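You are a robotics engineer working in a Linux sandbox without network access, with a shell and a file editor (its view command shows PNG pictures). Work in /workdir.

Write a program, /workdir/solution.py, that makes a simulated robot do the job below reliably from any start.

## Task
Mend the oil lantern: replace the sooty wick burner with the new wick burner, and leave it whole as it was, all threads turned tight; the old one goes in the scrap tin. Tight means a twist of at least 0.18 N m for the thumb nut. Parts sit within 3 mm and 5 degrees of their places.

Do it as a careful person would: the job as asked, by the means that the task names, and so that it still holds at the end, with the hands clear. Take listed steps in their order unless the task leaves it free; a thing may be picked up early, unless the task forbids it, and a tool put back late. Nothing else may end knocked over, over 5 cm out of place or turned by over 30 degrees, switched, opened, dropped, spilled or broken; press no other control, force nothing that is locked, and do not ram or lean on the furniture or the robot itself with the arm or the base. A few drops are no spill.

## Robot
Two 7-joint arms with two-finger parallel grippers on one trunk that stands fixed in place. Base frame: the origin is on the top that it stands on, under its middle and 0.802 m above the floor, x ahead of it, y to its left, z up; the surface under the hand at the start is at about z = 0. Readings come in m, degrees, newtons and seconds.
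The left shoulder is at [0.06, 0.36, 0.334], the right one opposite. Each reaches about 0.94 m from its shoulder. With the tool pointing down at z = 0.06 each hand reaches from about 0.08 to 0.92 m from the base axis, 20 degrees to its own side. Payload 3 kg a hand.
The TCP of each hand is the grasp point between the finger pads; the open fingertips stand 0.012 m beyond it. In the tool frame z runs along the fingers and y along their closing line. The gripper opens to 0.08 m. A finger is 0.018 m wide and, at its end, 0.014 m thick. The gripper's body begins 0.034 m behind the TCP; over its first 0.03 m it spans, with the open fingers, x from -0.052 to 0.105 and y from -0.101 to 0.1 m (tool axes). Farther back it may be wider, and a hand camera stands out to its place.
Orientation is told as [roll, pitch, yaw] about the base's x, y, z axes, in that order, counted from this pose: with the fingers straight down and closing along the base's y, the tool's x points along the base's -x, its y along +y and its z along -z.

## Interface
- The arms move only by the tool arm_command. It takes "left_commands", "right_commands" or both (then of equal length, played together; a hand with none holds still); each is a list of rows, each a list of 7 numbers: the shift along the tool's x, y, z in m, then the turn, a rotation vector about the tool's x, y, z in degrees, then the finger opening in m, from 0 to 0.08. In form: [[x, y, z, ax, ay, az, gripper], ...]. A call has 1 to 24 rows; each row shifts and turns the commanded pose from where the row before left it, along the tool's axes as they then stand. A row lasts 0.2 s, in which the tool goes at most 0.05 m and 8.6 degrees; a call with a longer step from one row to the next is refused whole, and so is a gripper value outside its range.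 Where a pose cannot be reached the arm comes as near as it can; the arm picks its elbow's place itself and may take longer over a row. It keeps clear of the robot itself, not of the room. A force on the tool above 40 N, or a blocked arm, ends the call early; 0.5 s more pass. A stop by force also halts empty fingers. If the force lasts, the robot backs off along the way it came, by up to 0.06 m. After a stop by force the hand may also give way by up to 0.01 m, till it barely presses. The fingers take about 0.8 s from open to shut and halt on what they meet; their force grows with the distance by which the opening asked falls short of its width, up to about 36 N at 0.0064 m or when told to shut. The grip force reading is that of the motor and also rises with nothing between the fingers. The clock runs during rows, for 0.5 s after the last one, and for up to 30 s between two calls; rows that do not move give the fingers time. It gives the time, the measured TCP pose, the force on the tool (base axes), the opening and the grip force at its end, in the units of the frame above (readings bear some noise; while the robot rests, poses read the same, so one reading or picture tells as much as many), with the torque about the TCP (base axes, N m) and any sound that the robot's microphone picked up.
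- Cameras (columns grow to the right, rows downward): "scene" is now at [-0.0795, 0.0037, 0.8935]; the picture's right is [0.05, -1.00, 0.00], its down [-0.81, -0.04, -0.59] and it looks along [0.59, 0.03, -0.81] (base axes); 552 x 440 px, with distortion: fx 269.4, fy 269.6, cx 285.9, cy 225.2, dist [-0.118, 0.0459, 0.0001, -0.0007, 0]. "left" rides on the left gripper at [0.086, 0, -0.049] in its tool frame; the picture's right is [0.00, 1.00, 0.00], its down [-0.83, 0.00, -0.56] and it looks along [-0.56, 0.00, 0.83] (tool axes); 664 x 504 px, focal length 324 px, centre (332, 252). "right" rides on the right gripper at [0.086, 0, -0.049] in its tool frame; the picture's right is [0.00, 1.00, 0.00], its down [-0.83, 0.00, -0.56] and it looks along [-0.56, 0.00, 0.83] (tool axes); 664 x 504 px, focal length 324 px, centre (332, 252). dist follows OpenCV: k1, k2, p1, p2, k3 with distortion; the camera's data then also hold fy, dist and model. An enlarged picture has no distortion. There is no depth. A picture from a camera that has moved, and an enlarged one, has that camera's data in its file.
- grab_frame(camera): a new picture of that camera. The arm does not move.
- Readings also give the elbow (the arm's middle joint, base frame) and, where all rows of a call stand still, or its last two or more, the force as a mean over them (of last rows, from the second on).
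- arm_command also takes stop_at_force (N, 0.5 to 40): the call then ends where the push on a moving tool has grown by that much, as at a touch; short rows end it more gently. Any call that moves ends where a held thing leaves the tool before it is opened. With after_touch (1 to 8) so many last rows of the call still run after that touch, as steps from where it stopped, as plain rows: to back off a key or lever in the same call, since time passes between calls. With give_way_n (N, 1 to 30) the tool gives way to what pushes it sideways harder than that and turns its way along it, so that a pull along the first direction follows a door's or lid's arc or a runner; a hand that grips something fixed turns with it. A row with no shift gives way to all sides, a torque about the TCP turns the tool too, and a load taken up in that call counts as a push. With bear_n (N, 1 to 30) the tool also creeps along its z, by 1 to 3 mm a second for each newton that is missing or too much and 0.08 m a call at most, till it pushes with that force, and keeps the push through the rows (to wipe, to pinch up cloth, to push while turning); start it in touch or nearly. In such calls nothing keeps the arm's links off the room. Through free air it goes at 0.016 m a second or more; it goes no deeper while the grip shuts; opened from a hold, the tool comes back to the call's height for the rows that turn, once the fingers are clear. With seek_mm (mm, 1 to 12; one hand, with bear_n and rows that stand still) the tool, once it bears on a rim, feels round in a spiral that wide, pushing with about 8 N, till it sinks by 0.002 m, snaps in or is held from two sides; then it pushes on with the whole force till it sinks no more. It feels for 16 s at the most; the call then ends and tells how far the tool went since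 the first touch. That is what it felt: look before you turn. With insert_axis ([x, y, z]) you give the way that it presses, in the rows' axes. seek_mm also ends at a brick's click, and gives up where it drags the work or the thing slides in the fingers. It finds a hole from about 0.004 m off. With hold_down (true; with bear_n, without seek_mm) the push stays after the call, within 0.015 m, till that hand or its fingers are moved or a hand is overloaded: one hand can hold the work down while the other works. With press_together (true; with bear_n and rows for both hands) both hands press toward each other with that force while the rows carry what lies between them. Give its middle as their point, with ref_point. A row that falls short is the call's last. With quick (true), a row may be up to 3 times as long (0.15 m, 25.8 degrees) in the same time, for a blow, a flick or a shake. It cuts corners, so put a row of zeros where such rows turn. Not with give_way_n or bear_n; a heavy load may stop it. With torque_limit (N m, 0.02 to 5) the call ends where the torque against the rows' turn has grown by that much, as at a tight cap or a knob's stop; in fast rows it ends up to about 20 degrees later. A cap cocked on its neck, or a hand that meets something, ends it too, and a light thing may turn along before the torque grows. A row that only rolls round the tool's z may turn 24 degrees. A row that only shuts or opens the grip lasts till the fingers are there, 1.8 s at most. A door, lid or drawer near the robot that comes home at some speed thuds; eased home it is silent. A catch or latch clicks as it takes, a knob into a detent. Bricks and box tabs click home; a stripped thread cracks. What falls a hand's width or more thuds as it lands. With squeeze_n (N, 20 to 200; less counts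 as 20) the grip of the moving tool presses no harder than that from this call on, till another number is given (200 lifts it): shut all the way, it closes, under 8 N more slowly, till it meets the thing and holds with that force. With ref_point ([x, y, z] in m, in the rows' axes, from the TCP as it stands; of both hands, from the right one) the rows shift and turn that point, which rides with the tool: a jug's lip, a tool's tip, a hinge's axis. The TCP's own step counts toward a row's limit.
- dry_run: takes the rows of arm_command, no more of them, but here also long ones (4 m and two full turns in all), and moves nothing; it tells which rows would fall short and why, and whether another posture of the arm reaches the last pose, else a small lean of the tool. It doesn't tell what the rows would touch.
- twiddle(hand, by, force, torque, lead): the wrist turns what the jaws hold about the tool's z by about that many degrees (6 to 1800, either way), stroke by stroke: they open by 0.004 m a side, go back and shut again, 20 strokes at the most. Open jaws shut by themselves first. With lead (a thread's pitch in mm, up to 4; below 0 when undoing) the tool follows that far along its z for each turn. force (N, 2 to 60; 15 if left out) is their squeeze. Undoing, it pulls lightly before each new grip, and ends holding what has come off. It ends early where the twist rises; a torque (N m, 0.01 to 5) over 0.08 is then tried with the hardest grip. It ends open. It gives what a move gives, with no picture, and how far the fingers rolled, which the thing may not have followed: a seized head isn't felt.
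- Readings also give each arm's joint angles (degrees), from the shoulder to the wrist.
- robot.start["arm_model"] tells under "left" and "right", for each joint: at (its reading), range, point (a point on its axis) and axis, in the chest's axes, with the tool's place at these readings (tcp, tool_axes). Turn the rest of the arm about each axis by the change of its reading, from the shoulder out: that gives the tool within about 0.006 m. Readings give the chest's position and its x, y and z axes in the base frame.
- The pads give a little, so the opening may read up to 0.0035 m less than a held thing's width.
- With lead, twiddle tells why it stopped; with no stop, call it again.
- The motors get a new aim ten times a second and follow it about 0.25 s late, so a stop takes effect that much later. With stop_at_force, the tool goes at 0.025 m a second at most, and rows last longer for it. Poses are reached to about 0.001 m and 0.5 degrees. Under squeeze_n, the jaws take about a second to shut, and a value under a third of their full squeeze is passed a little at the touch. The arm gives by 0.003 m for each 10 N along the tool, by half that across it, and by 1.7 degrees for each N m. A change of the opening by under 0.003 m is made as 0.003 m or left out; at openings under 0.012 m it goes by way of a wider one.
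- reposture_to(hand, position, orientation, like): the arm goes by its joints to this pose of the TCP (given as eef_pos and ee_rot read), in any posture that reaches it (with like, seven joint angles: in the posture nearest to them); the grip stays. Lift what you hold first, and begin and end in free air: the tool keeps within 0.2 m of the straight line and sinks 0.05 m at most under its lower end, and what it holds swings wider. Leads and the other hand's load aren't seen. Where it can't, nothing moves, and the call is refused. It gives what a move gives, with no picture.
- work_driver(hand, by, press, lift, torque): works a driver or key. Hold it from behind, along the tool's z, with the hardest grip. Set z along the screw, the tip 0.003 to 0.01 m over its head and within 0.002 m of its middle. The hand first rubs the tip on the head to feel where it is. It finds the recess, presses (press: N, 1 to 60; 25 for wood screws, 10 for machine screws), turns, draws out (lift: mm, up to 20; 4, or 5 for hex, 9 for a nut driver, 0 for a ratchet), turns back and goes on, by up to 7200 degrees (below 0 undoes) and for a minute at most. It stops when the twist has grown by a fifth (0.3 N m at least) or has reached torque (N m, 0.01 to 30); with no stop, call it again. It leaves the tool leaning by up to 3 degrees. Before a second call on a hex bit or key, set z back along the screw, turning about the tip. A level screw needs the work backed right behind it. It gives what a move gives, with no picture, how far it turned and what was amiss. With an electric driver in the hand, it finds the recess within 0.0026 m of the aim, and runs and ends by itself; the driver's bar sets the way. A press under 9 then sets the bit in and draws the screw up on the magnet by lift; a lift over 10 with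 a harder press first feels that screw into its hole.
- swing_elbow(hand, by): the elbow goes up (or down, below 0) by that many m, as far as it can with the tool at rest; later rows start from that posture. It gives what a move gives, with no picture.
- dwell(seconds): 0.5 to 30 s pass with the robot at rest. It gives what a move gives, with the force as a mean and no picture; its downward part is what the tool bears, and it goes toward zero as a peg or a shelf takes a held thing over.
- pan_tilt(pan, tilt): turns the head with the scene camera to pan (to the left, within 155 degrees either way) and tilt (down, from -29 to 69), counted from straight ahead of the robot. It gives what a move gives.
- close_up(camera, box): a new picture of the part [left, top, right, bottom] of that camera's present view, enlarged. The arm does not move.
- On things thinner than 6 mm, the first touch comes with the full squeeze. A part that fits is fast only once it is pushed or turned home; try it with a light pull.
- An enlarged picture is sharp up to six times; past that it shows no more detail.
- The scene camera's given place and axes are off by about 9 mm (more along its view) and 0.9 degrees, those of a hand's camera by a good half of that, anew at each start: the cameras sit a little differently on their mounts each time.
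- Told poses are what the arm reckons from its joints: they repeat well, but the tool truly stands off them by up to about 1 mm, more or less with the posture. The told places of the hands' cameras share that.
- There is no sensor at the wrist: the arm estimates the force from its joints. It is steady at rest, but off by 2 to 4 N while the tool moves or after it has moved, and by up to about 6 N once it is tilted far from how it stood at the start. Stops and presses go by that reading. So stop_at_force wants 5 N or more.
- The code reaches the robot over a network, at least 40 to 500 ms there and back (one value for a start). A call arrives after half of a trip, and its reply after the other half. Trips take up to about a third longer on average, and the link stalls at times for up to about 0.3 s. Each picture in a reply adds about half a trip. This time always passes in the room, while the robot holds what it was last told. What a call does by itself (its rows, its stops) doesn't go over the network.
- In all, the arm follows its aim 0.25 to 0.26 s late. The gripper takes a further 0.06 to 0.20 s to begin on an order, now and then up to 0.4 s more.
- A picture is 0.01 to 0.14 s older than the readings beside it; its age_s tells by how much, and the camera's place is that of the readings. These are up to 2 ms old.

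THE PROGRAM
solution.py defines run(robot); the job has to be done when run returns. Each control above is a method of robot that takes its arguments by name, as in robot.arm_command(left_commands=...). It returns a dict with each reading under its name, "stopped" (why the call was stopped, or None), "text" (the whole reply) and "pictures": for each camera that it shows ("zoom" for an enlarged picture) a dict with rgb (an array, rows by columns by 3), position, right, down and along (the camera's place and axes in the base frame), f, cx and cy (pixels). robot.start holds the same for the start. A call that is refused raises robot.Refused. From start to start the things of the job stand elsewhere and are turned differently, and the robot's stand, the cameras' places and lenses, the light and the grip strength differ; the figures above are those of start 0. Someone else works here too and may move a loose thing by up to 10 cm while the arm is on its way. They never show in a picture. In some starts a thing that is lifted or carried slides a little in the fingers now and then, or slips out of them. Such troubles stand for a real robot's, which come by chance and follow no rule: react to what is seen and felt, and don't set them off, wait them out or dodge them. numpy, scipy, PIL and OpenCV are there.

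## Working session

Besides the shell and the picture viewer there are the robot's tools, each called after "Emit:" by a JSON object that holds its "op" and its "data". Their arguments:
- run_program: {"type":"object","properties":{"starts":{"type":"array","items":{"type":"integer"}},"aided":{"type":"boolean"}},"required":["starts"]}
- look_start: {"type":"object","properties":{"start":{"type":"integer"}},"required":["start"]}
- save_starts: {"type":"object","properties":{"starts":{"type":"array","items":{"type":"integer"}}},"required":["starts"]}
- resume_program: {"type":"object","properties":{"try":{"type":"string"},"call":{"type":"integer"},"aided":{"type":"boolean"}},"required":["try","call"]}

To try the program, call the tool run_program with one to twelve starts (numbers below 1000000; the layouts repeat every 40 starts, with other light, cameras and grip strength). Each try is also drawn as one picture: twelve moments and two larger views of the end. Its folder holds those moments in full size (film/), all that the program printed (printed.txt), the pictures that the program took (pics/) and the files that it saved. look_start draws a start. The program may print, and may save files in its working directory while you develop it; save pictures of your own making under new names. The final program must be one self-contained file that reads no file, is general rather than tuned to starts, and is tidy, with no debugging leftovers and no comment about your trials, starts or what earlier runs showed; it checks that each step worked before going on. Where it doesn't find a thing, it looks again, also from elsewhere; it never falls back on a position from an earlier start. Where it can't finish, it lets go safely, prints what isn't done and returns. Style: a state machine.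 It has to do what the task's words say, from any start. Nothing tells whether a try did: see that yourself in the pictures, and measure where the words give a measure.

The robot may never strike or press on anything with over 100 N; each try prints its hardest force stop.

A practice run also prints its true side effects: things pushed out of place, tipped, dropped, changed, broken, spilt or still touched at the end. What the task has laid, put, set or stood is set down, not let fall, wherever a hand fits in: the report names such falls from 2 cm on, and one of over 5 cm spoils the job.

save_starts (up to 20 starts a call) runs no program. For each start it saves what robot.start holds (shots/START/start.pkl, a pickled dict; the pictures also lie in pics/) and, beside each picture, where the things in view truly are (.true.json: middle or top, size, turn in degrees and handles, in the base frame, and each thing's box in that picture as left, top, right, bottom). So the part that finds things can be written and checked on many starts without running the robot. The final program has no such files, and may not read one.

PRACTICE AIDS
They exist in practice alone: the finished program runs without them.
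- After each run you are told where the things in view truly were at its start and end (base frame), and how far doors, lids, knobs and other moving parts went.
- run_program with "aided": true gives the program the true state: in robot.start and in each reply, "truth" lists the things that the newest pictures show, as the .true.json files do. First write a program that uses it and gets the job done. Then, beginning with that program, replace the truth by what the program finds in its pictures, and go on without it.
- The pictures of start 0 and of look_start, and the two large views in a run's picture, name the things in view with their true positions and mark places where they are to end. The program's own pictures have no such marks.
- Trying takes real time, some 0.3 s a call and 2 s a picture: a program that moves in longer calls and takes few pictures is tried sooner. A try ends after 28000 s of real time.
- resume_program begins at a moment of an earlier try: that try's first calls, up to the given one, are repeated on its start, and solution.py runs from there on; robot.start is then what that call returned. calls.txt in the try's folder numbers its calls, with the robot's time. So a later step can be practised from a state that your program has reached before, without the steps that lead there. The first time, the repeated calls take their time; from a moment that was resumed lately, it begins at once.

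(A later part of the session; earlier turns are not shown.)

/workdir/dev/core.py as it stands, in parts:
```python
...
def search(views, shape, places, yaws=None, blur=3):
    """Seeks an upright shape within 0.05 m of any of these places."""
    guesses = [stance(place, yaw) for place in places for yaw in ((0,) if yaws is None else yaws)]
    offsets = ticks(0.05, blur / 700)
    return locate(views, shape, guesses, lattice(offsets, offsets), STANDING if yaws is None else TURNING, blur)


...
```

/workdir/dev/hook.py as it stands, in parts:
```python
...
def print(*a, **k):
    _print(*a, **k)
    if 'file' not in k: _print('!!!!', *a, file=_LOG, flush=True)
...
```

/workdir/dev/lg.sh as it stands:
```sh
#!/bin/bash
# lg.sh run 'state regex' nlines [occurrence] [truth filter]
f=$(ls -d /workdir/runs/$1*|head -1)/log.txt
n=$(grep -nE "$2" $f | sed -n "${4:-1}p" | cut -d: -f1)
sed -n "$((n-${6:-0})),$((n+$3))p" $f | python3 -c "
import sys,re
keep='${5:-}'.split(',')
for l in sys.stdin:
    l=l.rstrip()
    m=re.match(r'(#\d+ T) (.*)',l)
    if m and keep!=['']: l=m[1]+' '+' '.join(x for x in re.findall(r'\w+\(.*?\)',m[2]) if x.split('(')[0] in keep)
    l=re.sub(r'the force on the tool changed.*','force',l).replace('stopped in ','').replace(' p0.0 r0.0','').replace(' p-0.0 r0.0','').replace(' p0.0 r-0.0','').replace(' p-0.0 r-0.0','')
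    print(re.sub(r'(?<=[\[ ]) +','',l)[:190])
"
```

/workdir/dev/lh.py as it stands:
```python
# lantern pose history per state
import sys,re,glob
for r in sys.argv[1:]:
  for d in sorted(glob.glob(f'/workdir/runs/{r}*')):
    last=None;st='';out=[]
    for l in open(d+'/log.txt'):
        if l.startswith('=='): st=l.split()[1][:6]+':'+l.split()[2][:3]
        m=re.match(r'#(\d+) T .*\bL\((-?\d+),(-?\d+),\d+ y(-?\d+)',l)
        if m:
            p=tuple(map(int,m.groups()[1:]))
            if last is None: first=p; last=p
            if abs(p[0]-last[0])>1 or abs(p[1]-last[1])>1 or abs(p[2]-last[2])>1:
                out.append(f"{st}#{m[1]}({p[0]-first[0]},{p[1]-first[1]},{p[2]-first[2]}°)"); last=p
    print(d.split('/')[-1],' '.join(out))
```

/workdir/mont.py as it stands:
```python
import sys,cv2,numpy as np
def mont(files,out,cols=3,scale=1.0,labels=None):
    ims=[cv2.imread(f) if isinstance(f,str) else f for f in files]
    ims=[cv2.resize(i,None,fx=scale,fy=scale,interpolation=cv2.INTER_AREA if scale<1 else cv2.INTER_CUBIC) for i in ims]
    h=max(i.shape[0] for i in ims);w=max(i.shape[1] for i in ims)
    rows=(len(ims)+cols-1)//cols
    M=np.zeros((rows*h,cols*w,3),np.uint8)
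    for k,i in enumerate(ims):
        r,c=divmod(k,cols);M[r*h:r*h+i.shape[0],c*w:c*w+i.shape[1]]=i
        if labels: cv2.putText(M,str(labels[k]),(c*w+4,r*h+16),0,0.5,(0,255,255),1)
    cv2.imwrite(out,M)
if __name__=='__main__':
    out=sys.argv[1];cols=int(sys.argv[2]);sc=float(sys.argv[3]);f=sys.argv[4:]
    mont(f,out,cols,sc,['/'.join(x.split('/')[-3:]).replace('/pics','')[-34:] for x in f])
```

```bash
cd /workdir; dev/lg.sh 031_start19 '!!!!' 42 1 n,L 6; echo; dev/lg.sh 031_start21 '!!!!' 42 1 new,ch 3
```

```text
 [41] <genexpr>.fit [119] (686.8,-182.0,10.0) y126.8 q0.87 0.1s
 [42] <genexpr>.fit [119] (687.4,-183.1,14.0) y127.6 q0.44 0.1s
#120 249s r 10r (717.1,-223.6,192.6) y126.5 p0.1 r0.1 e[-0. -0.1 -0.2] [0.1 0.1 -0.1] F[0.3 0.2 -3.1] Tz-0.05 w24.5/0 stop12
#121 252s r 8r (717.1,-223.7,232.5) y126.6 p0.1 r0.0 e[0.2 -0.1 0.1] [0. 0.1 -0. ] F[1. 0.2 -2.2] Tz-0.04 w24.5/0
== PARK first thumb nut t=252 call 121
#122 254s r 17r (686.8,14.6,232.5) y30.9 p0.2 r0.0 e[14.4 -116.4 0.1] [46.5 0.1 0.4] F[1. -1.5 -0.4] Tz0.23 w0.0/0 heard: thud | row 9 : the held thing left the tool; the commanded pose is n
!!!! PARK: the first thumb nut slipped out of the fingers
== NEXT_TASK first thumb nut t=254 call 122
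#123 256s r 2r (701.2,-101.8,232.6) y77.4 p0.3 r0.4 e[0.2 -0.3 0. ] [0. 0. 0.] F[1.2 -1.3 -0.3] Tz0.24 w36.0/36
== HUNT first thumb nut t=256 call 123
#124 262s r 23r (674.0,-48.3,227.2) y-63.1 e[0.3 0.1 0.4] [-0.1 0.2 -0.1] F[2.1 -0.6 0. ] Tz0.11 w36.0/36
#125 T L(686,-182,10 y127) n(704,-78,10 y-116 t180) n(655,-141,155 y127)
#126 267s r 19r (660.2,-145.7,227.2) y46.9 e[-0.3 0.8 0. ] [0.1 -0.3 -0.1] F[1.2 1. -1. ] Tz0.26 w36.0/36
#127 T L(686,-182,10 y127) n(704,-78,10 y-116 t180) n(655,-141,155 y127)
#128 272s r 19r (756.4,-125.3,227.2) y156.9 e[0.1 -0.3 -0.6] [0.1 0. 0.2] F[-0.1 -0.9 -0.6] Tz0.19 w36.0/36
#129 T L(686,-182,10 y127) n(704,-78,10 y-116 t180) n(655,-141,155 y127)
 [43] see_fallen.locate [125, 127, 129] (704.0,-76.8,24.8) y-121.7 p0.3 r178.1 q0.59 6.2s tilt178 head140 mid[704. -77. 17.]
== RETRIEVE first thumb nut t=272 call 129
#130 284s r 19r (723.2,-89.2,227.1) y48.4 p-16.5 r0.1 e[0.2 -0.2 0. ] [0. -0. -0.1] F[0.3 0.8 -0.6] Tz-0.08 w36.0/36
#131 289s r 19r (690.0,-52.8,227.3) y-60.2 p-33.0 r-0.0 e[0.1 0.2 -0.2] [0.1 -0.2 0. ] F[1.6 0.3 -0.7] Tz0.16 w36.0/36
#132 292s r 8r (690.0,-52.9,98.2) y-60.2 p-33.0 r-0.0 e[-0.1 -0.4 0.3] [0.1 -0.2 0. ] F[0.8 1. 0.1] Tz0.17 w36.0/36
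#133 295s r 11r (690.1,-52.8,68.2) y-60.2 p-33.0 r-0.0 e[0.2 0.5 -0.4] [0.1 -0.2 0. ] F[2.3 2.1 0.4] Tz0.24 w36.0/36 stop8
#134 298s r 14r (703.6,-76.4,26.3) y-60.2 p-33.0 r-0.0 e[-0.4 -0.2 -0.2] [-0. 0.2 0.2] F[1.7 2.5 2.4] Tz0.18 w36.0/36 stop8
#135 300s r 2r (703.4,-76.5,26.2) y-60.2 p-32.9 r0.1 e[-0.2 0. 0. ] [-0. 0.1 0.1] F[1.4 2.9 2. ] Tz0.18 w24.5/0 sque200
#136 305s r 21r (689.8,-53.0,68.2) y-60.2 p-32.9 r0.1 e[-0.2 -0. -0.1] [-0. 0.1 0.1] F[0.6 0.5 -2.3] Tz0.06 w24.5/0 stop12
#137 310s r 19r (689.7,-53.0,216.8) y-60.2 p-32.9 r0.1 e[0.4 0. 0.2] [-0. 0.1 0.1] F[2.2 1.9 -2.7] Tz-0.09 w24.5/0
== NEXT_TASK first thumb nut t=310 call 137
== STAND_UP first thumb nut t=310 call 137
#138 315s r 17r (623.3,-295.5,216.9) y-70.0 p10.6 r0.1 e[-0.5 0.8 0.1] [-0. 0.1 -0.3] F[1.2 0.9 -1.1] Tz0.2 w24.5/0
#139 319s r 17r (556.5,-537.9,216.8) y-79.7 p54.0 r-0.0 e[-0.2 -0.2 0.8] [-0.2 -0.2 -0.1] F[-0.1 -2. 0.5] Tz-0.02 w24.5/0
#140 322s r 12r (556.6,-537.9,70.0) y-79.7 p54.0 r0.0 e[-0.7 0.1 0.4] [-0.2 -0.2 -0. ] F[0.3 -1.3 0.8] Tz0.13 w24.5/0
#141 325s r 11r (556.5,-537.9,39.0) y-79.7 p54.0 r-0.0 e[-0.3 0.1 -0.2] [0.1 0.3 0.2] F[0. -2.8 0.4] Tz0.07 w24.5/0 stop8
#142 329s r 15r (556.5,-538.3,16.7) y-79.7 p54.1 r0.1 e[0.1 -0.1 7.7] [0.1 0.2 0.1] F[-0.6 -2.9 0.6] Tz0.05 w24.5/0 stop5 row 12 : force
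#143 330s r 3r (556.5,-538.3,24.4) y-79.7 p54.1 r0.1 e[0.1 -0.1 0. ] [0.1 0.2 0.1] F[-0.5 -2.6 0.4] Tz0.04 w35.6/36
#144 333s r 8r (556.4,-538.3,57.3) y-79.7 p54.1 r0.1 e[-0.3 0.3 -0.2] [0.1 0.2 0.1] F[0. -2.6 -2. ] Tz-0.16 w35.6/36
== HUNT first thumb nut t=333 call 144
#145 335s r 9r (556.3,-538.2,227.2) y-79.6 p54.2 r0.1 e[0.2 0.9 0.3] [0. 0.1 0.1] F[-0.6 -3.2 -0.7] Tz-0.09 w35.6/36
#146 339s r 13r (586.6,-484.8,227.2) y-119.6 e[-0.1 -0.3 -0.4] [-0.2 -0.2 0.2] F[0.5 0.1 -1.3] Tz0.31 w35.6/36
#147 T L(686,-182,10 y127) n(555,-530,5 y-170 t90) n(655,-141,155 y127)
#148 344s r 19r (497.8,-527.0,227.2) y-9.6 e[-0.3 -0. 0.2] [-0. 0.2 0. ] F[3.2 -0.6 -1. ] Tz0.02 w35.6/36
#149 T L(686,-182,10 y127) n(555,-530,5 y-170 t90) n(655,-141,155 y127)
#150 349s r 19r (567.8,-596.0,227.2) y100.4 e[1. 0.5 -0.4] [0.3 -0.1 -0. ] F[0.5 0.6 0.2] Tz0.24 w35.6/36
#151 T L(686,-182,10 y127) n(555,-530,5 y-170 t90) n(655,-141,155 y127)
 [44] see_fallen.locate [147, 149, 151] (556.4,-537.4,22.5) y190.1 p-0.5 r90.1 q0.66 4.5s tilt90 head100 mid[555. -530. 22.]
== RETRIEVE first thumb nut t=349 call 151
#152 360s r 17r (558.5,-544.8,227.1) y10.3 p-16.5 r0.0 e[-0.3 0.1 0.5] [0.1 0. -0. ] F[0.8 -0.3 -0.5] Tz0.14 w35.6/36
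#153 364s r 17r (548.6,-493.8,227.2) y-79.9 p-33.0 r0.0 e[0.1 -0.1 -0.4] [-0. -0. -0.2] F[1.9 2.1 -0.9] Tz0.03 w35.6/36
#154 367s r 8r (548.6,-493.8,98.9) y-79.9 p-33.0 r0.0 e[-0. 0.1 -0. ] [-0. -0. -0.2] F[1. 1. 0.4] Tz0.17 w35.6/36
#155 370s r 11r (548.6,-493.8,68.9) y-79.9 p-33.0 r-0.0 e[0.3 -0.3 0.3] [-0. -0. -0.2] F[1. 1.1 1.4] Tz0.25 w35.6/36 stop8

#275 536s r 7r (555.4,-343.6,91.0) y1.9 e[-0. -0.1 0.3] [0. 0. -0.] F[-0.4 -1.6 -0.3] Tz0.19 w47.7/48
#276 T new(650,-316,5 y114 t92) ch(694,-237,10 y45)
 [86] see_standing.search [276] (606.8,-340.9,10.0) y0.0 q0.05 0.0s
!!!! PICK_UP: the new burner does not stand where it should
== NEXT_TASK new burner t=536 call 276
== HUNT new burner t=536 call 276
#277 539s r 7r (555.4,-343.7,203.0) y1.9 e[-0.2 0.4 0. ] [0. 0. 0.] F[-1.6 0.3 -0.4] Tz-0.22 w47.7/48
#278 542s r 16r (548.1,-284.1,203.0) y-83.1 e[-0.1 -0.4 -0.4] [0.1 -0.2 0. ] F[0.2 -0.9 -0.3] Tz0.07 w47.7/48
#279 T new(649,-316,6 y106 t90) ch(694,-237,10 y45)
#280 547s r 19r (501.9,-370.8,203.0) y26.9 e[0.5 0.3 -0.3] [0.2 0.1 0.1] F[-0.2 0.5 -1.1] Tz-0.04 w47.7/48
#281 T new(649,-316,6 y106 t90) ch(694,-237,10 y45)
#282 552s r 19r (599.2,-384.6,203.0) y136.9 e[0.1 0.1 -0. ] [-0.2 -0. -0.1] F[-1. -0.2 0.1] Tz0.08 w47.7/48
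#283 T new(649,-316,6 y106 t90) ch(694,-237,10 y45)
 [87] see_fallen.locate [279, 281, 283] (626.9,-321.8,25.7) y105.0 p0.1 r90.3 q0.62 4.8s tilt90 head15 mid[649. -316. 26.]
== RETRIEVE new burner t=552 call 283
#284 562s r 21r (637.1,-319.0,203.0) y15.0 p-15.0 r-0.0 e[-0.3 0. 0.4] [-0.1 0.2 -0.2] F[-0.4 -1.2 -0.4] Tz0.04 w47.7/48
#285 564s r 7r (637.1,-319.1,105.0) y15.0 p-15.0 r0.0 e[0.1 -0.5 -0.1] [-0.1 -0.3 0.2] F[-1.4 -0.4 1. ] Tz0.11 w47.7/48
#286 567s r 10r (637.0,-319.0,75.0) y15.0 p-15.0 r0.0 e[-0. 0.1 0.6] [0. -0. -0.3] F[-1.5 -1.2 0.6] Tz0.02 w47.7/48 stop8
#287 571s r 15r (649.6,-315.7,26.7) y15.0 p-15.0 r-0.0 e[-0.6 -0.3 3.8] [0. -0. 0.] F[-2.8 -0.6 0.9] Tz-0.08 w47.7/48 stop8 row 14 : force
!!!! RETRIEVE: the hand was stopped on its way
== NEXT_TASK new burner t=571 call 287
== HUNT new burner t=571 call 287
#288 573s r 9r (649.0,-316.0,203.0) y15.0 p-15.0 r-0.0 e[-0.5 0.1 -0.5] [0. 0. 0.] F[-1.5 -0.5 -0.6] Tz-0.09 w47.7/48
#289 578s r 19r (633.3,-262.2,203.0) y-96.1 e[0.3 -0.3 -0. ] [-0.1 0.2 -0.2] F[-0.4 -0.1 -0.7] Tz-0.11 w47.7/48
#290 T new(649,-316,6 y106 t90) ch(694,-237,10 y45)
#291 582s r 19r (568.7,-336.2,203.0) y13.9 e[-0.1 -0.1 -0.1] [0. 0. -0.3] F[0.4 -0.6 -0.7] Tz0.0 w47.7/48
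#292 T new(649,-316,6 y106 t90) ch(694,-237,10 y45)
#293 587s r 19r (660.3,-371.6,203.0) y123.9 e[-0. -0. 0.3] [0.1 -0.1 0. ] F[-0.6 0. -0.4] Tz-0.1 w47.7/48
#294 T new(649,-316,6 y106 t90) ch(694,-237,10 y45)
 [88] see_fallen.locate [290, 292, 294] (627.4,-322.2,26.3) y106.7 p-0.7 r92.0 q0.69 5.0s tilt92 head17 mid[649. -316. 26.]
== RETRIEVE new burner t=587 call 294
#295 597s r 19r (649.9,-315.4,203.0) y16.7 e[0.5 0. 0.3] [-0.1 -0. 0.2] F[0.2 -0.2 -0.8] Tz0.05 w47.7/48
#296 599s r 7r (649.8,-315.4,106.5) y16.7 e[0.1 -0.3 -0.6] [-0.1 -0. 0.2] F[-0.9 -0.4 0.5] Tz0.17 w47.7/48
#297 602s r 10r (649.8,-315.4,76.5) y16.7 e[-0.5 -0.4 -0.1] [-0. -0. 0.2] F[-1. -0.5 -0.6] Tz0.04 w47.7/48 stop8
#298 605s r 14r (649.8,-315.5,26.5) y16.7 e[-0. 0.2 5.1] [0.4 0.2 -0.5] F[-0.9 -0.7 -0.3] Tz-0.03 w47.7/48 stop8 row 13 : the force on the tool passed its limit at 40 N (the readings are fro
!!!! RETRIEVE: the hand was stopped on its way
== NEXT_TASK new burner t=605 call 298
== HUNT new burner t=605 call 298
#299 607s r 9r (649.8,-315.3,203.0) y17.1 p0.2 r-0.5 e[-0.1 0.2 -0.1] [0. 0. 0.1] F[-0.2 -0.8 -2.3] Tz-0.15 w47.7/48
#300 611s r 16r (603.1,-267.3,203.0) y-66.2 e[0.6 0.1 -0.5] [-0.1 -0. -0.1] F[-0.4 -1.4 1.2] Tz0.08 w47.7/48
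#301 T new(649,-316,6 y106 t90) ch(694,-237,10 y45)
#302 616s r 19r (584.1,-363.7,203.0) y43.8 e[0.5 0.3 0. ] [-0. 0. 0.2] F[-0.1 -0.2 -1.2] Tz-0.09 w47.7/48
#303 T new(649,-316,6 y106 t90) ch(694,-237,10 y45)
#304 621s r 19r (681.2,-348.7,203.0) y153.8 e[-0.1 -0.3 0.1] [0.1 0.1 0. ] F[-0.8 -1.1 -0.1] Tz-0.09 w47.7/48
#305 T new(649,-316,6 y106 t90) ch(694,-237,10 y45)
 [89] see_fallen.locate [301, 303, 305] (627.2,-321.6,25.3) y105.0 p0.5 r88.0 q0.66 5.1s tilt88 head15 mid[649. -316. 26.]
```

```bash
cd /workdir; dev/lg.sh 031_start19 '!!!! STAND' 14 1 n,L 8; tail -5 runs/031_start19/log.txt | cut -c1-250; grep -n -A3 "== RETRIEVE" runs/031_start21/log.txt | grep -c .; grep "stop8.*row" runs/031_start21/log.txt | cut -c1-260 | tail -10; cd dev; python3 ov.py 2 0.5 031_start21/88:0,88:1,88:2,p276
```

```text
#155 370s r 11r (548.6,-493.8,68.9) y-79.9 p-33.0 r-0.0 e[0.3 -0.3 0.3] [-0. -0. -0.2] F[1. 1.1 1.4] Tz0.25 w35.6/36 stop8
#156 374s r 15r (553.4,-520.6,27.0) y-79.9 p-33.0 r0.0 e[0.6 -0.1 -0.7] [-0.2 -0. 0.4] F[1.9 2. 1.3] Tz0.12 w35.6/36 stop8
#157 375s r 2r (553.7,-520.7,26.7) y-80.0 p-33.0 r0.2 e[0.2 -0.1 -0.3] [-0.1 -0. 0.1] F[1.7 2. 1.2] Tz0.12 w24.5/0 sque200
#158 380s r 21r (548.8,-493.9,68.6) y-80.0 p-33.0 r0.2 e[0.5 -0.3 0.1] [-0.1 -0. 0.2] F[2.1 0.4 -0.1] Tz-0.1 w24.5/0 stop12
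#159 385s r 21r (549.0,-494.1,232.4) y-80.0 p-33.0 r0.3 e[-0.5 0.1 -0.2] [-0.2 -0.1 0.1] F[1.6 0.9 -1.1] Tz0.16 w24.5/0
== NEXT_TASK first thumb nut t=385 call 159
== STAND_UP first thumb nut t=385 call 159
#160 390s r 17r (556.6,-537.9,232.4) y-79.7 p57.0 r0.0 e[0. 2.3 0.6] [0. -0.1 -0.4] F[-1.1 -4.1 -0.8] Tz-0.22 w24.5/0 the right wrist leant on something, up to 31 N | row 17 : the arm was bl
!!!! STAND_UP: the hand was stopped on its way
== NEXT_TASK first thumb nut t=390 call 160
== STAND_UP first thumb nut t=390 call 160
#161 393s r 2r (556.5,-537.9,232.5) y-79.7 p57.0 r-0.0 e[-0.2 1.9 0.6] [-0.3 -0.1 -0.4] F[-1.4 -2.5 -1.5] Tz-0.24 w24.5/0 the right wrist leant on something, up to 23 N
#162 394s r 2r (556.5,-537.9,232.4) y-79.7 p57.0 r0.0 e[-0.1 2. 0.5] [-0.3 -0.1 -0.4] F[-0.9 -3.4 -0.1] Tz-0.12 w24.5/0 the right wrist leant on something, up to 39 N | hardest press of base
!!!! STAND_UP: the hand was stopped on its way
== NEXT_TASK first thumb nut t=394 call 162
== STAND_UP first thumb nut t=394 call 162
#163 396s r 2r (556.6,-537.9,232.4) y-79.7 p57.0 r0.0 e[-0.3 2. -0.3] [-0.3 -0.2 -0.5] F[-1.1 -3.1 -1.3] Tz-0.09 w24.5/0 the right wrist leant on something, up to 23 N | hardest press of bas
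!!!! STAND_UP: the hand was stopped on its way
== NEXT_TASK first thumb nut t=396 call 163
== STAND_UP first thumb nut t=396 call 163
#164 398s r 2r (556.6,-537.8,232.4) y-79.7 p57.0 r0.0 e[-0.1 2. -0.4] [-0.3 -0.2 -0.4] F[-1. -2. 0.1] Tz-0.08 w24.5/0 the right wrist leant on something, up to 35 N | hardest press of base, 
!!!! STAND_UP: the hand was stopped on its way
== NEXT_TASK first thumb nut t=398 call 164
#175 422s r 19r (686.9,14.5,232.4) y0.0 p57.0 r-0.0 e[ -35.1 -150.6    0.5] [-21.7  -0.1   0.1] F[ 0.5 -2.1  0.4] Tz-0.15 w24.5/0  hardest press of base, trunk or arm so far: 33 N
#176 423s r 12r (686.8,14.5,232.4) y-0.0 p57.0 r-0.0 e[ -35.7 -149.6    0.4] [-21.7  -0.1   0. ] F[-0.2 -2.3 -0.9] Tz-0.17 w24.5/0  hardest press of base, trunk or arm so far: 33 N
#177 424s r 12r (686.8,14.5,232.4) y-0.0 p57.0 r-0.0 e[ -36.3 -148.5    0.4] [-21.6  -0.1   0.1] F[ 1.6 -3.2 -0.7] Tz-0.11 w24.5/0  hardest press of base, trunk or arm so far: 33 N
#178 425s r 12r (686.8,14.5,232.4) y0.0 p57.0 r-0.0 e[ -36.2 -147.4    0.1] [-21.1  -0.1   0.1] F[ 1.  -3.2  0.4] Tz-0.16 w24.5/0  hardest press of base, trunk or arm so far: 33 N
!!!! GIVE_UP: the hand does not get to where it should
49
#287 571s r 15r (649.6,-315.7,26.7) y15.0 p-15.0 r-0.0 e[-0.6 -0.3  3.8] [ 0. -0.  0.] F[-2.8 -0.6  0.9] Tz-0.08 w47.7/48 stop8 stopped in row 14 : the force on the tool changed by as much as was asked; the commanded pose now lies on the 
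#298 605s r 14r (649.8,-315.5,26.5) y16.7 p0.0 r0.0 e[-0.   0.2  5.1] [ 0.4  0.2 -0.5] F[-0.9 -0.7 -0.3] Tz-0.03 w47.7/48 stop8 stopped in row 13 : the force on the tool passed its limit at 40 N (the readings are from after the stop); the
#309 640s r 15r (649.9,-315.5,26.7) y15.1 p-15.0 r-0.0 e[-0.3 -0.1  3.9] [ 0.  -0.1 -0.1] F[-1.6  0.2  1.1] Tz0.19 w47.7/48 stop8 stopped in row 15 : the force on the tool changed by as much as was asked; the commanded pose now lies on the 
#320 675s r 14r (649.9,-315.6,26.7) y15.9 p-15.0 r-0.0 e[-0.9 -0.2  3.9] [0.  0.2 0. ] F[-1.4 -0.2  0.5] Tz0.02 w47.7/48 stop8 stopped in row 13 : the force on the tool changed by as much as was asked; the commanded pose now lies on the 
#331 710s r 15r (650.0,-315.6,26.6) y17.4 p-0.0 r0.0 e[0.1 0.1 5.4] [ 0.   0.1 -0.1] F[-0.5  0.3 -0.3] Tz-0.01 w47.7/48 stop8 stopped in row 14 : the force on the tool passed its limit at 40 N (the readings are from after the stop); the
#342 744s r 14r (650.0,-315.3,26.5) y17.6 p-0.0 r0.0 e[ 0.1 -0.6  5.2] [ 0.  0. -0.] F[-0.6 -1.1  0.7] Tz0.07 w47.7/48 stop8 stopped in row 13 : the force on the tool changed by as much as was asked; the commanded pose now lies on the 
#353 780s r 14r (649.9,-315.2,27.1) y17.8 p0.0 r-0.0 e[-0.1  0.1  4.9] [ 0.3 -0.1  0. ] F[0.4 0.  1.3] Tz0.06 w47.7/48 stop8 stopped in row 13 : the force on the tool changed by as much as was asked; the commanded pose now lies on the 
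#364 815s r 14r (650.2,-315.9,26.3) y16.5 p-15.0 r-0.0 e[-0.9 -0.9  4.6] [ 0.1 -0.2  0. ] F[-1.9 -2.2  1.5] Tz0.14 w47.7/48 stop8 stopped in row 14 : the force on the tool changed by as much as was asked; the commanded pose now lies on the 
#375 850s r 15r (650.0,-315.3,26.6) y17.4 p0.0 r-0.0 e[ 0.3 -0.5  5.3] [ 0.1 -0.1 -0.1] F[ 0.  -0.2  1.7] Tz0.03 w47.7/48 stop8 stopped in row 14 : the force on the tool changed by as much as was asked; the commanded pose now lies on the 
#386 884s r 15r (650.0,-315.4,27.0) y18.1 p-0.0 r-0.0 e[-0.1 -0.2  5. ] [-0.   0.3  0.2] F[ 0.  -0.3  1.7] Tz-0.04 w47.7/48 stop8 stopped in row 14 : the force on the tool passed its limit at 40 N (the readings are from after the stop); the
```

View /workdir/v/m1.png

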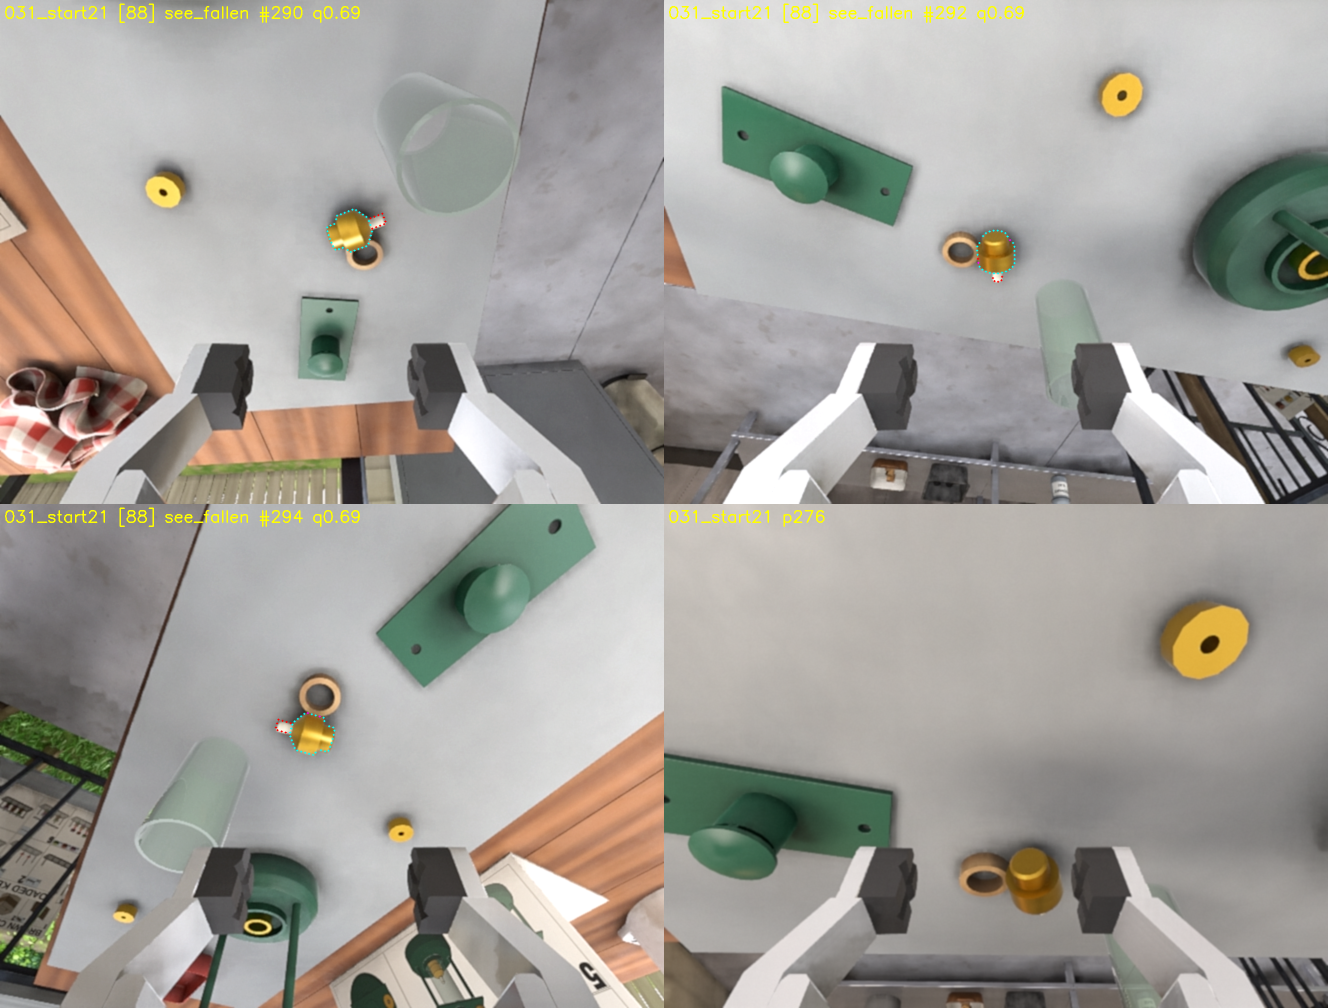

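```bash
cd /workdir; cat > dev/rc.py <<'E'
# recovery digest
import sys,re,glob
K={'first thumb nut':'n','second thumb nut':'n','hood':'hd','chimney':'ch','sooty burner':'old','new burner':'new'}
for r in sys.argv[1:]:
  for d in sorted(glob.glob(f'/workdir/runs/{r}*')):
    L=open(d+'/log.txt').read().split('\n');T='';key='';out=[];st='';prev='';pecks=0
    for l in L:
        m=re.match(r'== (\w+) (.*) t=(\d+) call (\d+)',l)
        if m:
            if st=='FIT' and pecks>2: out.append(f'   {name}: {pecks} presses')
            st,name=m[1],m[2];key=K.get(name,'');pecks=0
            if st in('RETRIEVE','STAND_UP','FIND_LANTERN'): out.append(f'   {st}@{m[4]}')
        if 'stop5' in l: pecks+=1
        m=re.match(r'#\d+ T (.*)',l)
        if m: T=' '.join(x for x in re.findall(r'\w+\(.*?\)',m[1]) if x.split('(')[0]==key)
        if l.startswith('!!!!') and 'mended' not in l:
            m=re.match(r'(#\d+) \S+ r \S+ \((.*?)\).*?e\[(.*?)\]',prev)
            p=[round(float(a)+float(b)) for a,b in zip(m[2].split(','),m[3].split())] if m else ''
            out.append(f'{l[5:]} {m[1] if m else ""} at {p}')
        if 'see_fallen' in l: out.append('   '+re.sub(r'\s+',' ',l.split('see_fallen.locate')[0]+l[l.index(' q'):])+' T '+T)
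        if 'leant' in l or 'passed its limit' in l or 'blocked' in l or 'heard' in l and 'left the tool' not in l: out.append('   '+l.split()[0]+' '+st+' '+re.sub(r'.*w\d+\.\d/\d+','',l)[:80])
        if re.match(r'#\d+ \d+s',l): prev=l
    if out: print('---',d.split('/')[-1]); print('\n'.join(out[:40]))
E
python3 dev/rc.py 031_start1[3-8] 031_start2[02-4]; python3 dev/lh.py 031 | awk '{print $1,$NF}'
```

```text
--- 031_start13
PICK_UP: the new burner has been moved #287 at [679, -431, 92]
--- 031_start14
   second thumb nut: 5 presses
--- 031_start15
PARK: the second thumb nut slipped out of the fingers #216 at [713, -272, 121]
    [77] q0.89 5.9s tilt1 head68 mid[ 713. -271. 18.] T n(541,87,10 y-75) n(713,-272,10 y-143)
PARK: the hood slipped out of the fingers #233 at [563, -292, 135]
    [79] q0.92 15.2s tilt0 head-6 mid[ 567. -328. 35.] T hd(567,-328,10 y96)
   chimney: 3 presses
FIT: the hood slipped out of the fingers #330 at [575, -234, 219]
    [98] q0.92 16.6s tilt0 head50 mid[ 510. -274. 35.] T hd(510,-275,10 y-13)
   RETRIEVE@337
   STAND_UP@344
    [99] q0.92 9.1s tilt0 head102 mid[ 594. -471. 35.] T hd(594,-472,10 y-165)
--- 031_start18
PICK_UP: the new burner slipped out of the fingers #291 at [630, -430, 109]
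    [90] q0.78 5.0s tilt0 head156 mid[ 628. -431. 33.] T new(628,-430,10 y-170)
--- 031_start20
PARK: the second thumb nut slipped out of the fingers #216 at [724, -292, 75]
    [76] q0.91 6.3s tilt3 head-47 mid[ 725. -291. 18.] T n(706,30,10 y-23) n(725,-291,10 y-115)
PICK_UP: the new burner does not stand where it should #275 at [643, -369, 204]
    [85] q0.21 4.5s tilt96 head-77 mid[ 610. -153. 72.] T new(746,-181,10 y-141)
    [86] q0.61 15.1s tilt1 head-20 mid[ 745. -181. 34.] T new(746,-181,10 y-141)
    [87] q0.74 4.8s tilt177 head-15 mid[ 746. -181. 24.] T new(746,-181,10 y-141)
   RETRIEVE@294
   STAND_UP@302
    [88] q0.73 5.5s tilt1 head-167 mid[ 755. -550. 33.] T new(755,-550,10 y152)
--- 031_start22
   #278 SCRAP  stop5 the right upper arm leant on something, up to 6 N | stopped in row 12 : t
FIT: the chimney does not go into its place #373 at [604, -73, 149]
   chimney: 28 presses
--- 031_start23
PARK: the first thumb nut slipped out of the fingers #123 at [537, -282, 202]
    [45] q0.90 5.4s tilt1 head-98 mid[ 537. -281. 17.] T n(537,-281,10 y83) n(575,18,155 y89)
   chimney: 4 presses
PICK_UP: the hood has been moved #335 at [648, -210, 84]
FIT: the first thumb nut slipped out of the fingers #366 at [549, -128, 233]
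    [111] q0.87 8.2s tilt3 head-86 mid[ 547. -142. 18.] T n(547,-143,10 y162) n(598,-330,10 y53)
   RETRIEVE@374
   STAND_UP@381
    [112] q0.79 5.9s tilt1 head-40 mid[ 657. -460. 17.] T n(657,-460,10 y68) n(598,-330,10 y53)
   second thumb nut: 3 presses
031_start13 TIGHTE:sec#644(-6,5,7°)
031_start14 SCREW_:sec#620(1,1,-2°)
031_start15 TIGHTE:sec#667(4,4,-10°)
031_start16 TIGHTE:sec#648(5,5,-2°)
031_start17 SCREW_:sec#592(1,0,-2°)
031_start18 TIGHTE:sec#672(-2,-2,-2°)
031_start19 UNSCRE:fir#89(0,-2,0°)
031_start20 TIGHTE:sec#664(-3,1,4°)
031_start21 UNSCRE:fir#95(-2,-1,0°)
031_start22 TIGHTE:sec#742(5,13,-12°)
031_start23 TIGHTE:sec#714(1,1,-2°)
031_start24 TIGHTE:sec#615(1,1,-4°)
```

```bash
cd /workdir; python3 dev/lh.py 031_start22; dev/lg.sh 031_start22 '== PICK_UP chim' 95 1 ch,L | cut -c1-140 | awk 'NR<36 || NR>70'
```

```text
031_start22 UNSCRE:fir#71(0,-2,1°) UNSCRE:fir#89(0,-4,1°) UNSCRE:sec#152(0,-3,3°) UNSCRE:sec#194(-1,-1,4°) SCREW_:fir#495(1,-2,5°) TIGHTE:fir#555(3,-2,6°) TIGHTE:fir#566(3,1,4°) TIGHTE:fir#568(9,9,-6°) SCREW_:sec#602(9,11,-7°) SCREW_:sec#658(7,12,-8°) TIGHTE:sec#736(7,14,-9°) TIGHTE:sec#742(5,13,-12°)
== PICK_UP chimney t=671 call 303
#304 674s r 6r (599.3,-72.2,203.0) y-18.3 p0.1 r0.1 e[-0.4 -0. 0.1] [0. 0. -0.] F[-0.6 1.7 -3.9] Tz-0.04 w80.0/80
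#305 676s r 10r (483.8,-267.8,203.0) y12.3 e[-0.6 -0.1 -0.1] [-0.1 -0.3 -0.1] F[0. 1.1 -2.8] Tz-0.01 w80.0/80
#306 T L(600,-72,10 y126) ch(540,-255,10 y157)
 [94] see_standing.search [306] (540.8,-255.1,10.0) y0.0 q0.52 0.0s
#307 679s r 6r (540.9,-255.1,203.0) y12.3 e[0. 0.2 -0.6] [-0.1 -0.1 -0.1] F[-1.4 2.3 -2.4] Tz0.09 w80.0/80
#308 681s r 6r (540.8,-255.0,145.0) y12.3 e[0.1 0.1 0.3] [-0.1 -0.1 -0.1] F[-2.1 2.2 -0.8] Tz0.08 w80.0/80
#309 T L(600,-72,10 y126) ch(540,-255,10 y157)
 [95] see_standing.search [309] (542.6,-254.8,10.0) y0.0 q0.32 0.1s
#310 686s r 13r (542.7,-254.8,101.0) y12.3 e[0. 0.1 -0.5] [-0.1 -0.1 -0.1] F[-1.3 2.3 -0.8] Tz0.05 w80.0/80 stop8
#311 688s r 2r (542.7,-254.7,100.7) y12.2 e[0. 0.1 -0.2] [-0. -0.1 -0.1] F[-1.4 2.5 -0.8] Tz0.06 w55.3/0 sque20
#312 691s r 11r (542.7,-254.7,120.7) y12.2 e[-0.1 -0.2 0.5] [-0. -0.1 -0.1] F[-1.8 3.1 -2.8] Tz0.12 w55.3/0 stop12
#313 696s r 21r (542.6,-254.8,281.5) y12.2 p-0.1 r-0.1 e[0.7 -0.8 -0.4] [-0. 0.4 0.1] F[-0.8 1.5 -4.5] Tz-0.05 w55.3/0
== FIT chimney t=696 call 313
#314 700s r 14r (651.8,-89.5,281.5) y-18.5 e[-0.3 0.3 0.7] [0.4 0.2 -0. ] F[-0.9 0.7 -2.4] Tz0.04 w55.3/0
#315 T L(600,-72,10 y126) ch(649,-88,191 y126)
 [96] see_held.locate [315] (648.5,-88.1,191.6) y-18.1 p0.3 r0.1 q0.72 0.1s
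 [97] see_held.locate [315] (648.8,-88.1,191.6) y-18.1 p0.1 r0.1 q0.74 0.3s
 grasp (-2.8,0.1,-90.7) y0.0 p0.1 r0.1
 [98] see_lantern.fit [315] (599.9,-72.0,10.0) y126.5 q0.92 0.1s
#316 703s r 7r (602.5,-72.8,281.9) y-18.5 p-0.1 r-0.1 e[0.5 -0.2 -0.1] [-0.1 0.2 0.1] F[0.8 0.8 -1.5] Tz-0.01 w55.3/0
#317 708s r 17r (602.5,-72.9,221.7) y-18.5 p-0.0 r-0.1 e[0.1 0.1 -0. ] [-0.1 0.1 0.1] F[-1.9 -0.3 -1.5] Tz0.08 w55.3/0 stop8
#318 712s r 17r (602.4,-72.9,161.7) y-18.5 p-0.1 r-0.1 e[-0.1 0.3 0.5] [-0.1 -0.2 0.3] F[-1. 2.9 -2.1] Tz0.11 w55.3/0 stop8
#319 714s r 8r (602.4,-72.9,154.7) y-18.5 p-0.1 r-0.1 e[0.2 0.5 0.2] [-0.1 -0.2 0.3] F[-0.6 2.4 -2.1] Tz0.12 w55.3/0 stop8
#320 716s r 11r (602.6,-72.6,138.8) y-18.5 p-0.2 r0.0 e[0.1 0.3 10.7] [-0.1 -0.1 0.3] F[-0.1 2.7 -0.1] Tz-0.02 w55.3/0 stop5 row 6 : force
#321 718s r 8r (602.6,-72.6,139.0) y-18.5 p-0.2 r0.0 e[-0. 0.5 9.8] [-0.1 -0.3 -0.2] F[1.9 1.6 -2.4] Tz-0.03 w55.3/0 stop5 row 3 : force
#322 720s r 7r (602.6,-72.6,153.7) y-18.5 p-0.2 r0.0 e[0. 0. 0.6] [-0.1 -0.3 -0.2] F[1.4 2.7 -1.5] Tz-0.06 w55.3/0
#323 722s r 2r (602.1,-72.6,154.7) y-18.5 p-0.1 r-0.1 e[-0.4 0.1 0.7] [-0.1 0.1 -0.2] F[-0.4 3.5 -1.5] Tz-0.05 w55.3/0 stop8
#324 724s r 11r (601.9,-72.6,139.0) y-18.5 p-0.1 r-0.2 e[0.7 -0.1 10.4] [-0.1 -0. -0.2] F[-0.2 2.3 -0.6] Tz0.04 w55.3/0 stop5 row 7 : force
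#325 726s r 8r (601.9,-72.6,138.9) y-18.5 p-0.1 r-0.2 e[0.9 -0.1 10.4] [0. 0.1 -0.2] F[-0.9 2.5 -0.3] Tz0.0 w55.3/0 stop5 row 4 : force
#326 728s r 7r (601.9,-72.6,153.7) y-18.5 p-0.1 r-0.2 e[0.2 0. -0.3] [-0.1 0.1 -0.2] F[-0.6 1.6 -3. ] Tz0.04 w55.3/0
#327 730s r 5r (602.5,-73.5,154.7) y-18.5 p-0.1 r-0.1 e[-0.3 -0.4 -0.4] [0.4 0.3 0.2] F[0.1 2. -2.8] Tz0.01 w55.3/0 stop8
#328 732s r 11r (602.4,-73.7,138.5) y-18.3 e[0.4 -0.1 11. ] [0.2 0.2 -0. ] F[-0.7 1.5 0.5] Tz0.01 w55.3/0 stop5 row 5 : force
#329 734s r 8r (602.3,-73.7,139.0) y-18.3 e[0.6 0.4 10. ] [0.2 0.2 -0.1] F[-1.1 1.7 -0.7] Tz-0.02 w55.3/0 stop5 row 4 : force
#330 736s r 7r (602.3,-73.7,153.7) y-18.3 e[0.7 -0.1 -0.1] [0.2 0.2 -0.2] F[-1.4 1.5 -2.2] Tz0.0 w55.3/0
#366 808s r 7r (602.9,-71.6,153.7) y-18.4 p-0.2 r-0.2 e[-0.1 -0.1 0.1] [0. -0.1 -0. ] F[0.2 -0.3 -3.9] Tz0.01 w55.3/0
#367 810s r 6r (601.1,-73.6,154.7) y-18.5 p-0.1 r-0.1 e[-0.1 0.9 -0.4] [0.1 -0.2 -0.1] F[0. 0.9 -3.8] Tz0.05 w55.3/0 stop8
#368 812s r 11r (601.1,-73.2,138.5) y-18.4 p-0.2 r-0.2 e[-0.3 -0.4 11. ] [0. -0.2 -0. ] F[-0.1 2.3 -0.5] Tz0.06 w55.3/0 stop5 row 5 : force
#369 814s r 8r (601.1,-73.3,139.0) y-18.4 p-0.2 r-0.2 e[-0.1 -0. 10.4] [-0.1 -0.1 -0.3] F[0. 2.7 -0.7] Tz0.09 w55.3/0 stop5 row 4 : force
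#370 816s r 7r (601.1,-73.2,153.7) y-18.4 p-0.2 r-0.2 e[-0.1 0. -0.3] [-0.1 0.1 0.2] F[-1.8 2.7 -2.7] Tz-0.07 w55.3/0
#371 818s r 6r (604.0,-73.2,154.7) y-18.5 p-0.1 r-0.1 e[-0.3 0.3 0. ] [-0. -0. 0.1] F[-1.3 1.6 -3.7] Tz0.01 w55.3/0 stop8
#372 820s r 11r (603.9,-73.0,138.7) y-18.5 p-0.1 r-0.0 e[-0.1 0. 10.3] [-0. -0. 0.] F[-1.1 1.2 -0.9] Tz0.07 w55.3/0 stop5 row 5 : force
#373 822s r 7r (603.9,-73.1,138.8) y-18.5 p-0.1 r-0.0 e[0.4 0.2 10.1] [-0. -0. 0.] F[-0.2 0.6 -0.2] Tz0.03 w55.3/0 stop5 row 4 : force
!!!! FIT: the chimney does not go into its place
== NEXT_TASK chimney t=822 call 373
== FIT chimney t=822 call 373
#374 825s r 11r (604.3,-72.9,281.7) y-18.5 p-0.1 r-0.0 e[-0.2 -0.7 0.1] [0. 0. 0.] F[0.1 3.2 -5.8] Tz0.01 w55.3/0
#375 827s r 7r (652.1,-89.5,281.7) y-18.5 e[-0.1 0.1 -0.1] [0. -0.1 0. ] F[-0.1 2.7 -3.2] Tz0.02 w55.3/0
#376 T L(600,-72,10 y126) ch(647,-88,189 y126 t4)
 [99] see_held.locate [376] (644.4,-87.3,191.5) y-18.5 p-0.0 r0.1 q0.38 0.1s
 [100] see_held.locate [376] (644.1,-87.0,191.1) y-18.5 p4.6 r0.1 q0.64 0.2s
 grasp (-8.3,-0.2,-90.5) y0.0 p4.7 r0.1
 [101] see_lantern.fit [376] (599.9,-72.0,10.0) y126.4 q0.91 0.1s
#377 830s r 7r (600.9,-72.1,281.6) y-18.6 p-4.7 r-0.1 e[-0.1 0.2 -0.3] [-0.1 0.2 -0. ] F[0.4 -0.1 -3.7] Tz0.05 w55.3/0
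#378 835s r 16r (600.8,-72.1,221.7) y-18.6 p-4.6 r-0.1 e[0.2 0.1 0.2] [-0.1 0.1 -0. ] F[-1.7 0.7 -0.9] Tz0.11 w55.3/0 stop8
#379 839s r 16r (600.8,-72.1,161.9) y-18.6 p-4.7 r-0.1 e[0.1 -0.6 -0.3] [0.2 -0. 0.1] F[2.1 1. -2.3] Tz-0.02 w55.3/0 stop8
#380 841s r 8r (600.8,-72.1,154.8) y-18.6 p-4.7 r-0.1 e[-0.1 0.3 -0.1] [0.2 -0. 0.1] F[-0.3 1.4 -0.5] Tz-0.03 w55.3/0 stop8
#381 844s r 11r (601.1,-72.0,138.7) y-18.5 p-4.7 r-0.0 e[0.4 0.1 2.4] [0.2 0.2 0. ] F[0. 0.1 3.5] Tz0.05 w55.3/0 stop5
#382 846s r 3r (601.1,-72.0,141.1) y-18.5 p-4.7 r-0.0 e[0.4 0.1 -0.1] [0.1 0.1 0. ] F[0.4 0.8 -0.3] Tz0.02 w80.0/80
#383 849s r 9r (601.1,-72.0,185.2) y-18.5 p-4.7 r-0.0 e[-0.3 -0.1 -0.4] [0.1 0.1 0. ] F[-0.2 1.2 -2.9] Tz-0.01 w80.0/80
== NEXT_TASK hood t=849 call 383
```

```bash
cd /workdir; cat > dev/tz2.py <<'E'
# end phase of tightening: twist minus idle, width, true lantern and nut turn per step
import sys,re,glob,numpy as np
for r in sys.argv[1:]:
  for d in sorted(glob.glob(f'/workdir/runs/{r}*')):
    on=False
    for l in list(open(d+'/log.txt')):
        if l.startswith('=='):
            if on: print(d.split('/')[-1][4:],f'idle{np.mean(idle):+.2f}',' '.join(seq[-9:]))
            on=l.startswith('== TIGHTEN');idle=[];seq=[];L0=None;continue
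        if not on: continue
        m=re.search(r'\bL\(.*? y(-?\d+)',l)
        if m and l.split()[1]=='T':
            y=int(m[1])
            if L0 is not None and y!=L0: seq[-1]+=f'L{y-L0}'
            L0=y;continue
        m=re.search(r'Tz(\S+) w(\S+)/(\d+)',l)
        if m:
            if len(idle)<9: idle.append(float(m[1]))
            elif m[3]=='0': seq.append(('|' if 'sque' in l else '')+f'{float(m[1])-np.mean(idle):.2f}'.replace('0.','.')+f'({m[2][1:]})')
E
python3 dev/tz2.py 031
```

```text
start13 idle+0.14 .08(4.6) -.05(4.8) -.02(4.8) |.02(3.8) .01(3.8) .15(3.6) .19(3.8) .34(3.8) .29(4.5)
start13 idle+0.09 .08(4.6) .14(4.6) .00(4.6) .04(4.6) |.06(3.6) .15(3.6) .24(3.6) .30(3.8)L-1 .25(4.2)
start14 idle-0.01 -.06(3.6) |-.06(4.8) .05(4.8) -.02(4.8) .16(4.2) .23(3.8) .25(3.8) .28(4.0) .15(4.6)
start14 idle-0.05 .08(3.6) |-.02(4.8) .05(4.8) .09(4.6) .11(3.9) .23(3.8) .39(3.8) .33(4.1)L-1 .29(4.8)
start15 idle+0.02 -.05(4.6) .11(4.6) |-.13(3.7) .01(3.7) -.06(3.7) .11(3.7) .36(3.7) .23(3.7)L-1 .02(3.7)L-9
start15 idle-0.06 .05(4.6) .09(4.6) -.01(4.6) |-.02(3.7) .08(3.7) .10(3.7) .17(3.7) .38(3.7)L-1 .33(3.7)L-3
start16 idle+0.11 -.13(4.8) -.09(4.8) -.05(4.8) |-.13(3.7) -.06(3.7) .07(3.7) .27(3.7)L1 .41(4.1) .23(4.4)L-1
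start16 idle+0.03 -.05(3.7) |-.02(4.8) .04(4.8) .12(4.4) -.01(3.7) .08(3.7) .14(3.7) .38(4.1)L-1 .17(4.8)
start17 idle-0.04 .04(3.6) |-.12(4.8) .11(4.8) .09(4.8) .13(4.2) .05(3.8) .24(3.8) .32(4.0) .21(4.6)L-1
start17 idle-0.03 .01(3.8) |.05(4.8) .03(4.8) .14(4.6) .08(4.0) .15(3.8) .45(3.8) .37(4.3) .06(4.8)
start18 idle-0.08 -.06(4.6) -.11(4.6) .02(4.6) |-.15(3.8) .06(3.7) .23(3.7) .39(3.7) .43(3.8) .34(4.4)
start18 idle-0.04 -.21(3.7) |-.02(4.6) .13(4.6) -.09(4.4) -.20(3.8) .06(3.7) .32(3.8)L-1 .43(3.8)L-2 .09(4.6)
start20 idle-0.04 .13(4.7) -.04(4.7) -.02(4.7) |-.03(3.6) -.03(3.6) .03(3.6) .18(3.9) .43(3.9) .34(4.3)
start20 idle-0.03 .05(3.6) |-.03(4.7) .06(4.7) .18(4.3) .15(3.9) .28(3.9) .20(3.9)L-1 .26(4.3) .21(4.7)
start22 idle+0.04 -.10(3.8) |-.16(4.5) .06(4.5) .11(4.5) .04(4.5) .28(3.8) .20(3.8) .28(3.8)L-2 .01(3.8)L-10
start22 idle-0.07 .02(3.8) |-.13(4.5) .17(4.5) .29(4.5)L-1 .19(4.3) .21(3.8) .27(3.8) .40(3.8) .34(4.5)L-3
start23 idle-0.05 -.10(4.6) .05(4.6) .09(4.6) |-.21(3.7) .08(3.7) .07(3.7) .29(3.7) .42(3.8) .30(4.6)
start23 idle-0.04 .12(3.7) |.02(4.6) -.10(4.6) .26(4.6) .14(4.4) .18(3.8) .37(3.7) .32(3.8) .48(4.3)L-1
start24 idle+0.07 .06(3.8) |-.08(4.6) -.07(4.6) .20(4.6) .07(4.1) .04(3.8) .35(3.8) .44(4.0) .14(4.8)
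start24 idle+0.08 -.09(3.8) |.03(4.6) .02(4.6) .14(4.6) .05(4.0) .23(3.8) .33(3.8) .39(4.1) -.05(4.8)
```

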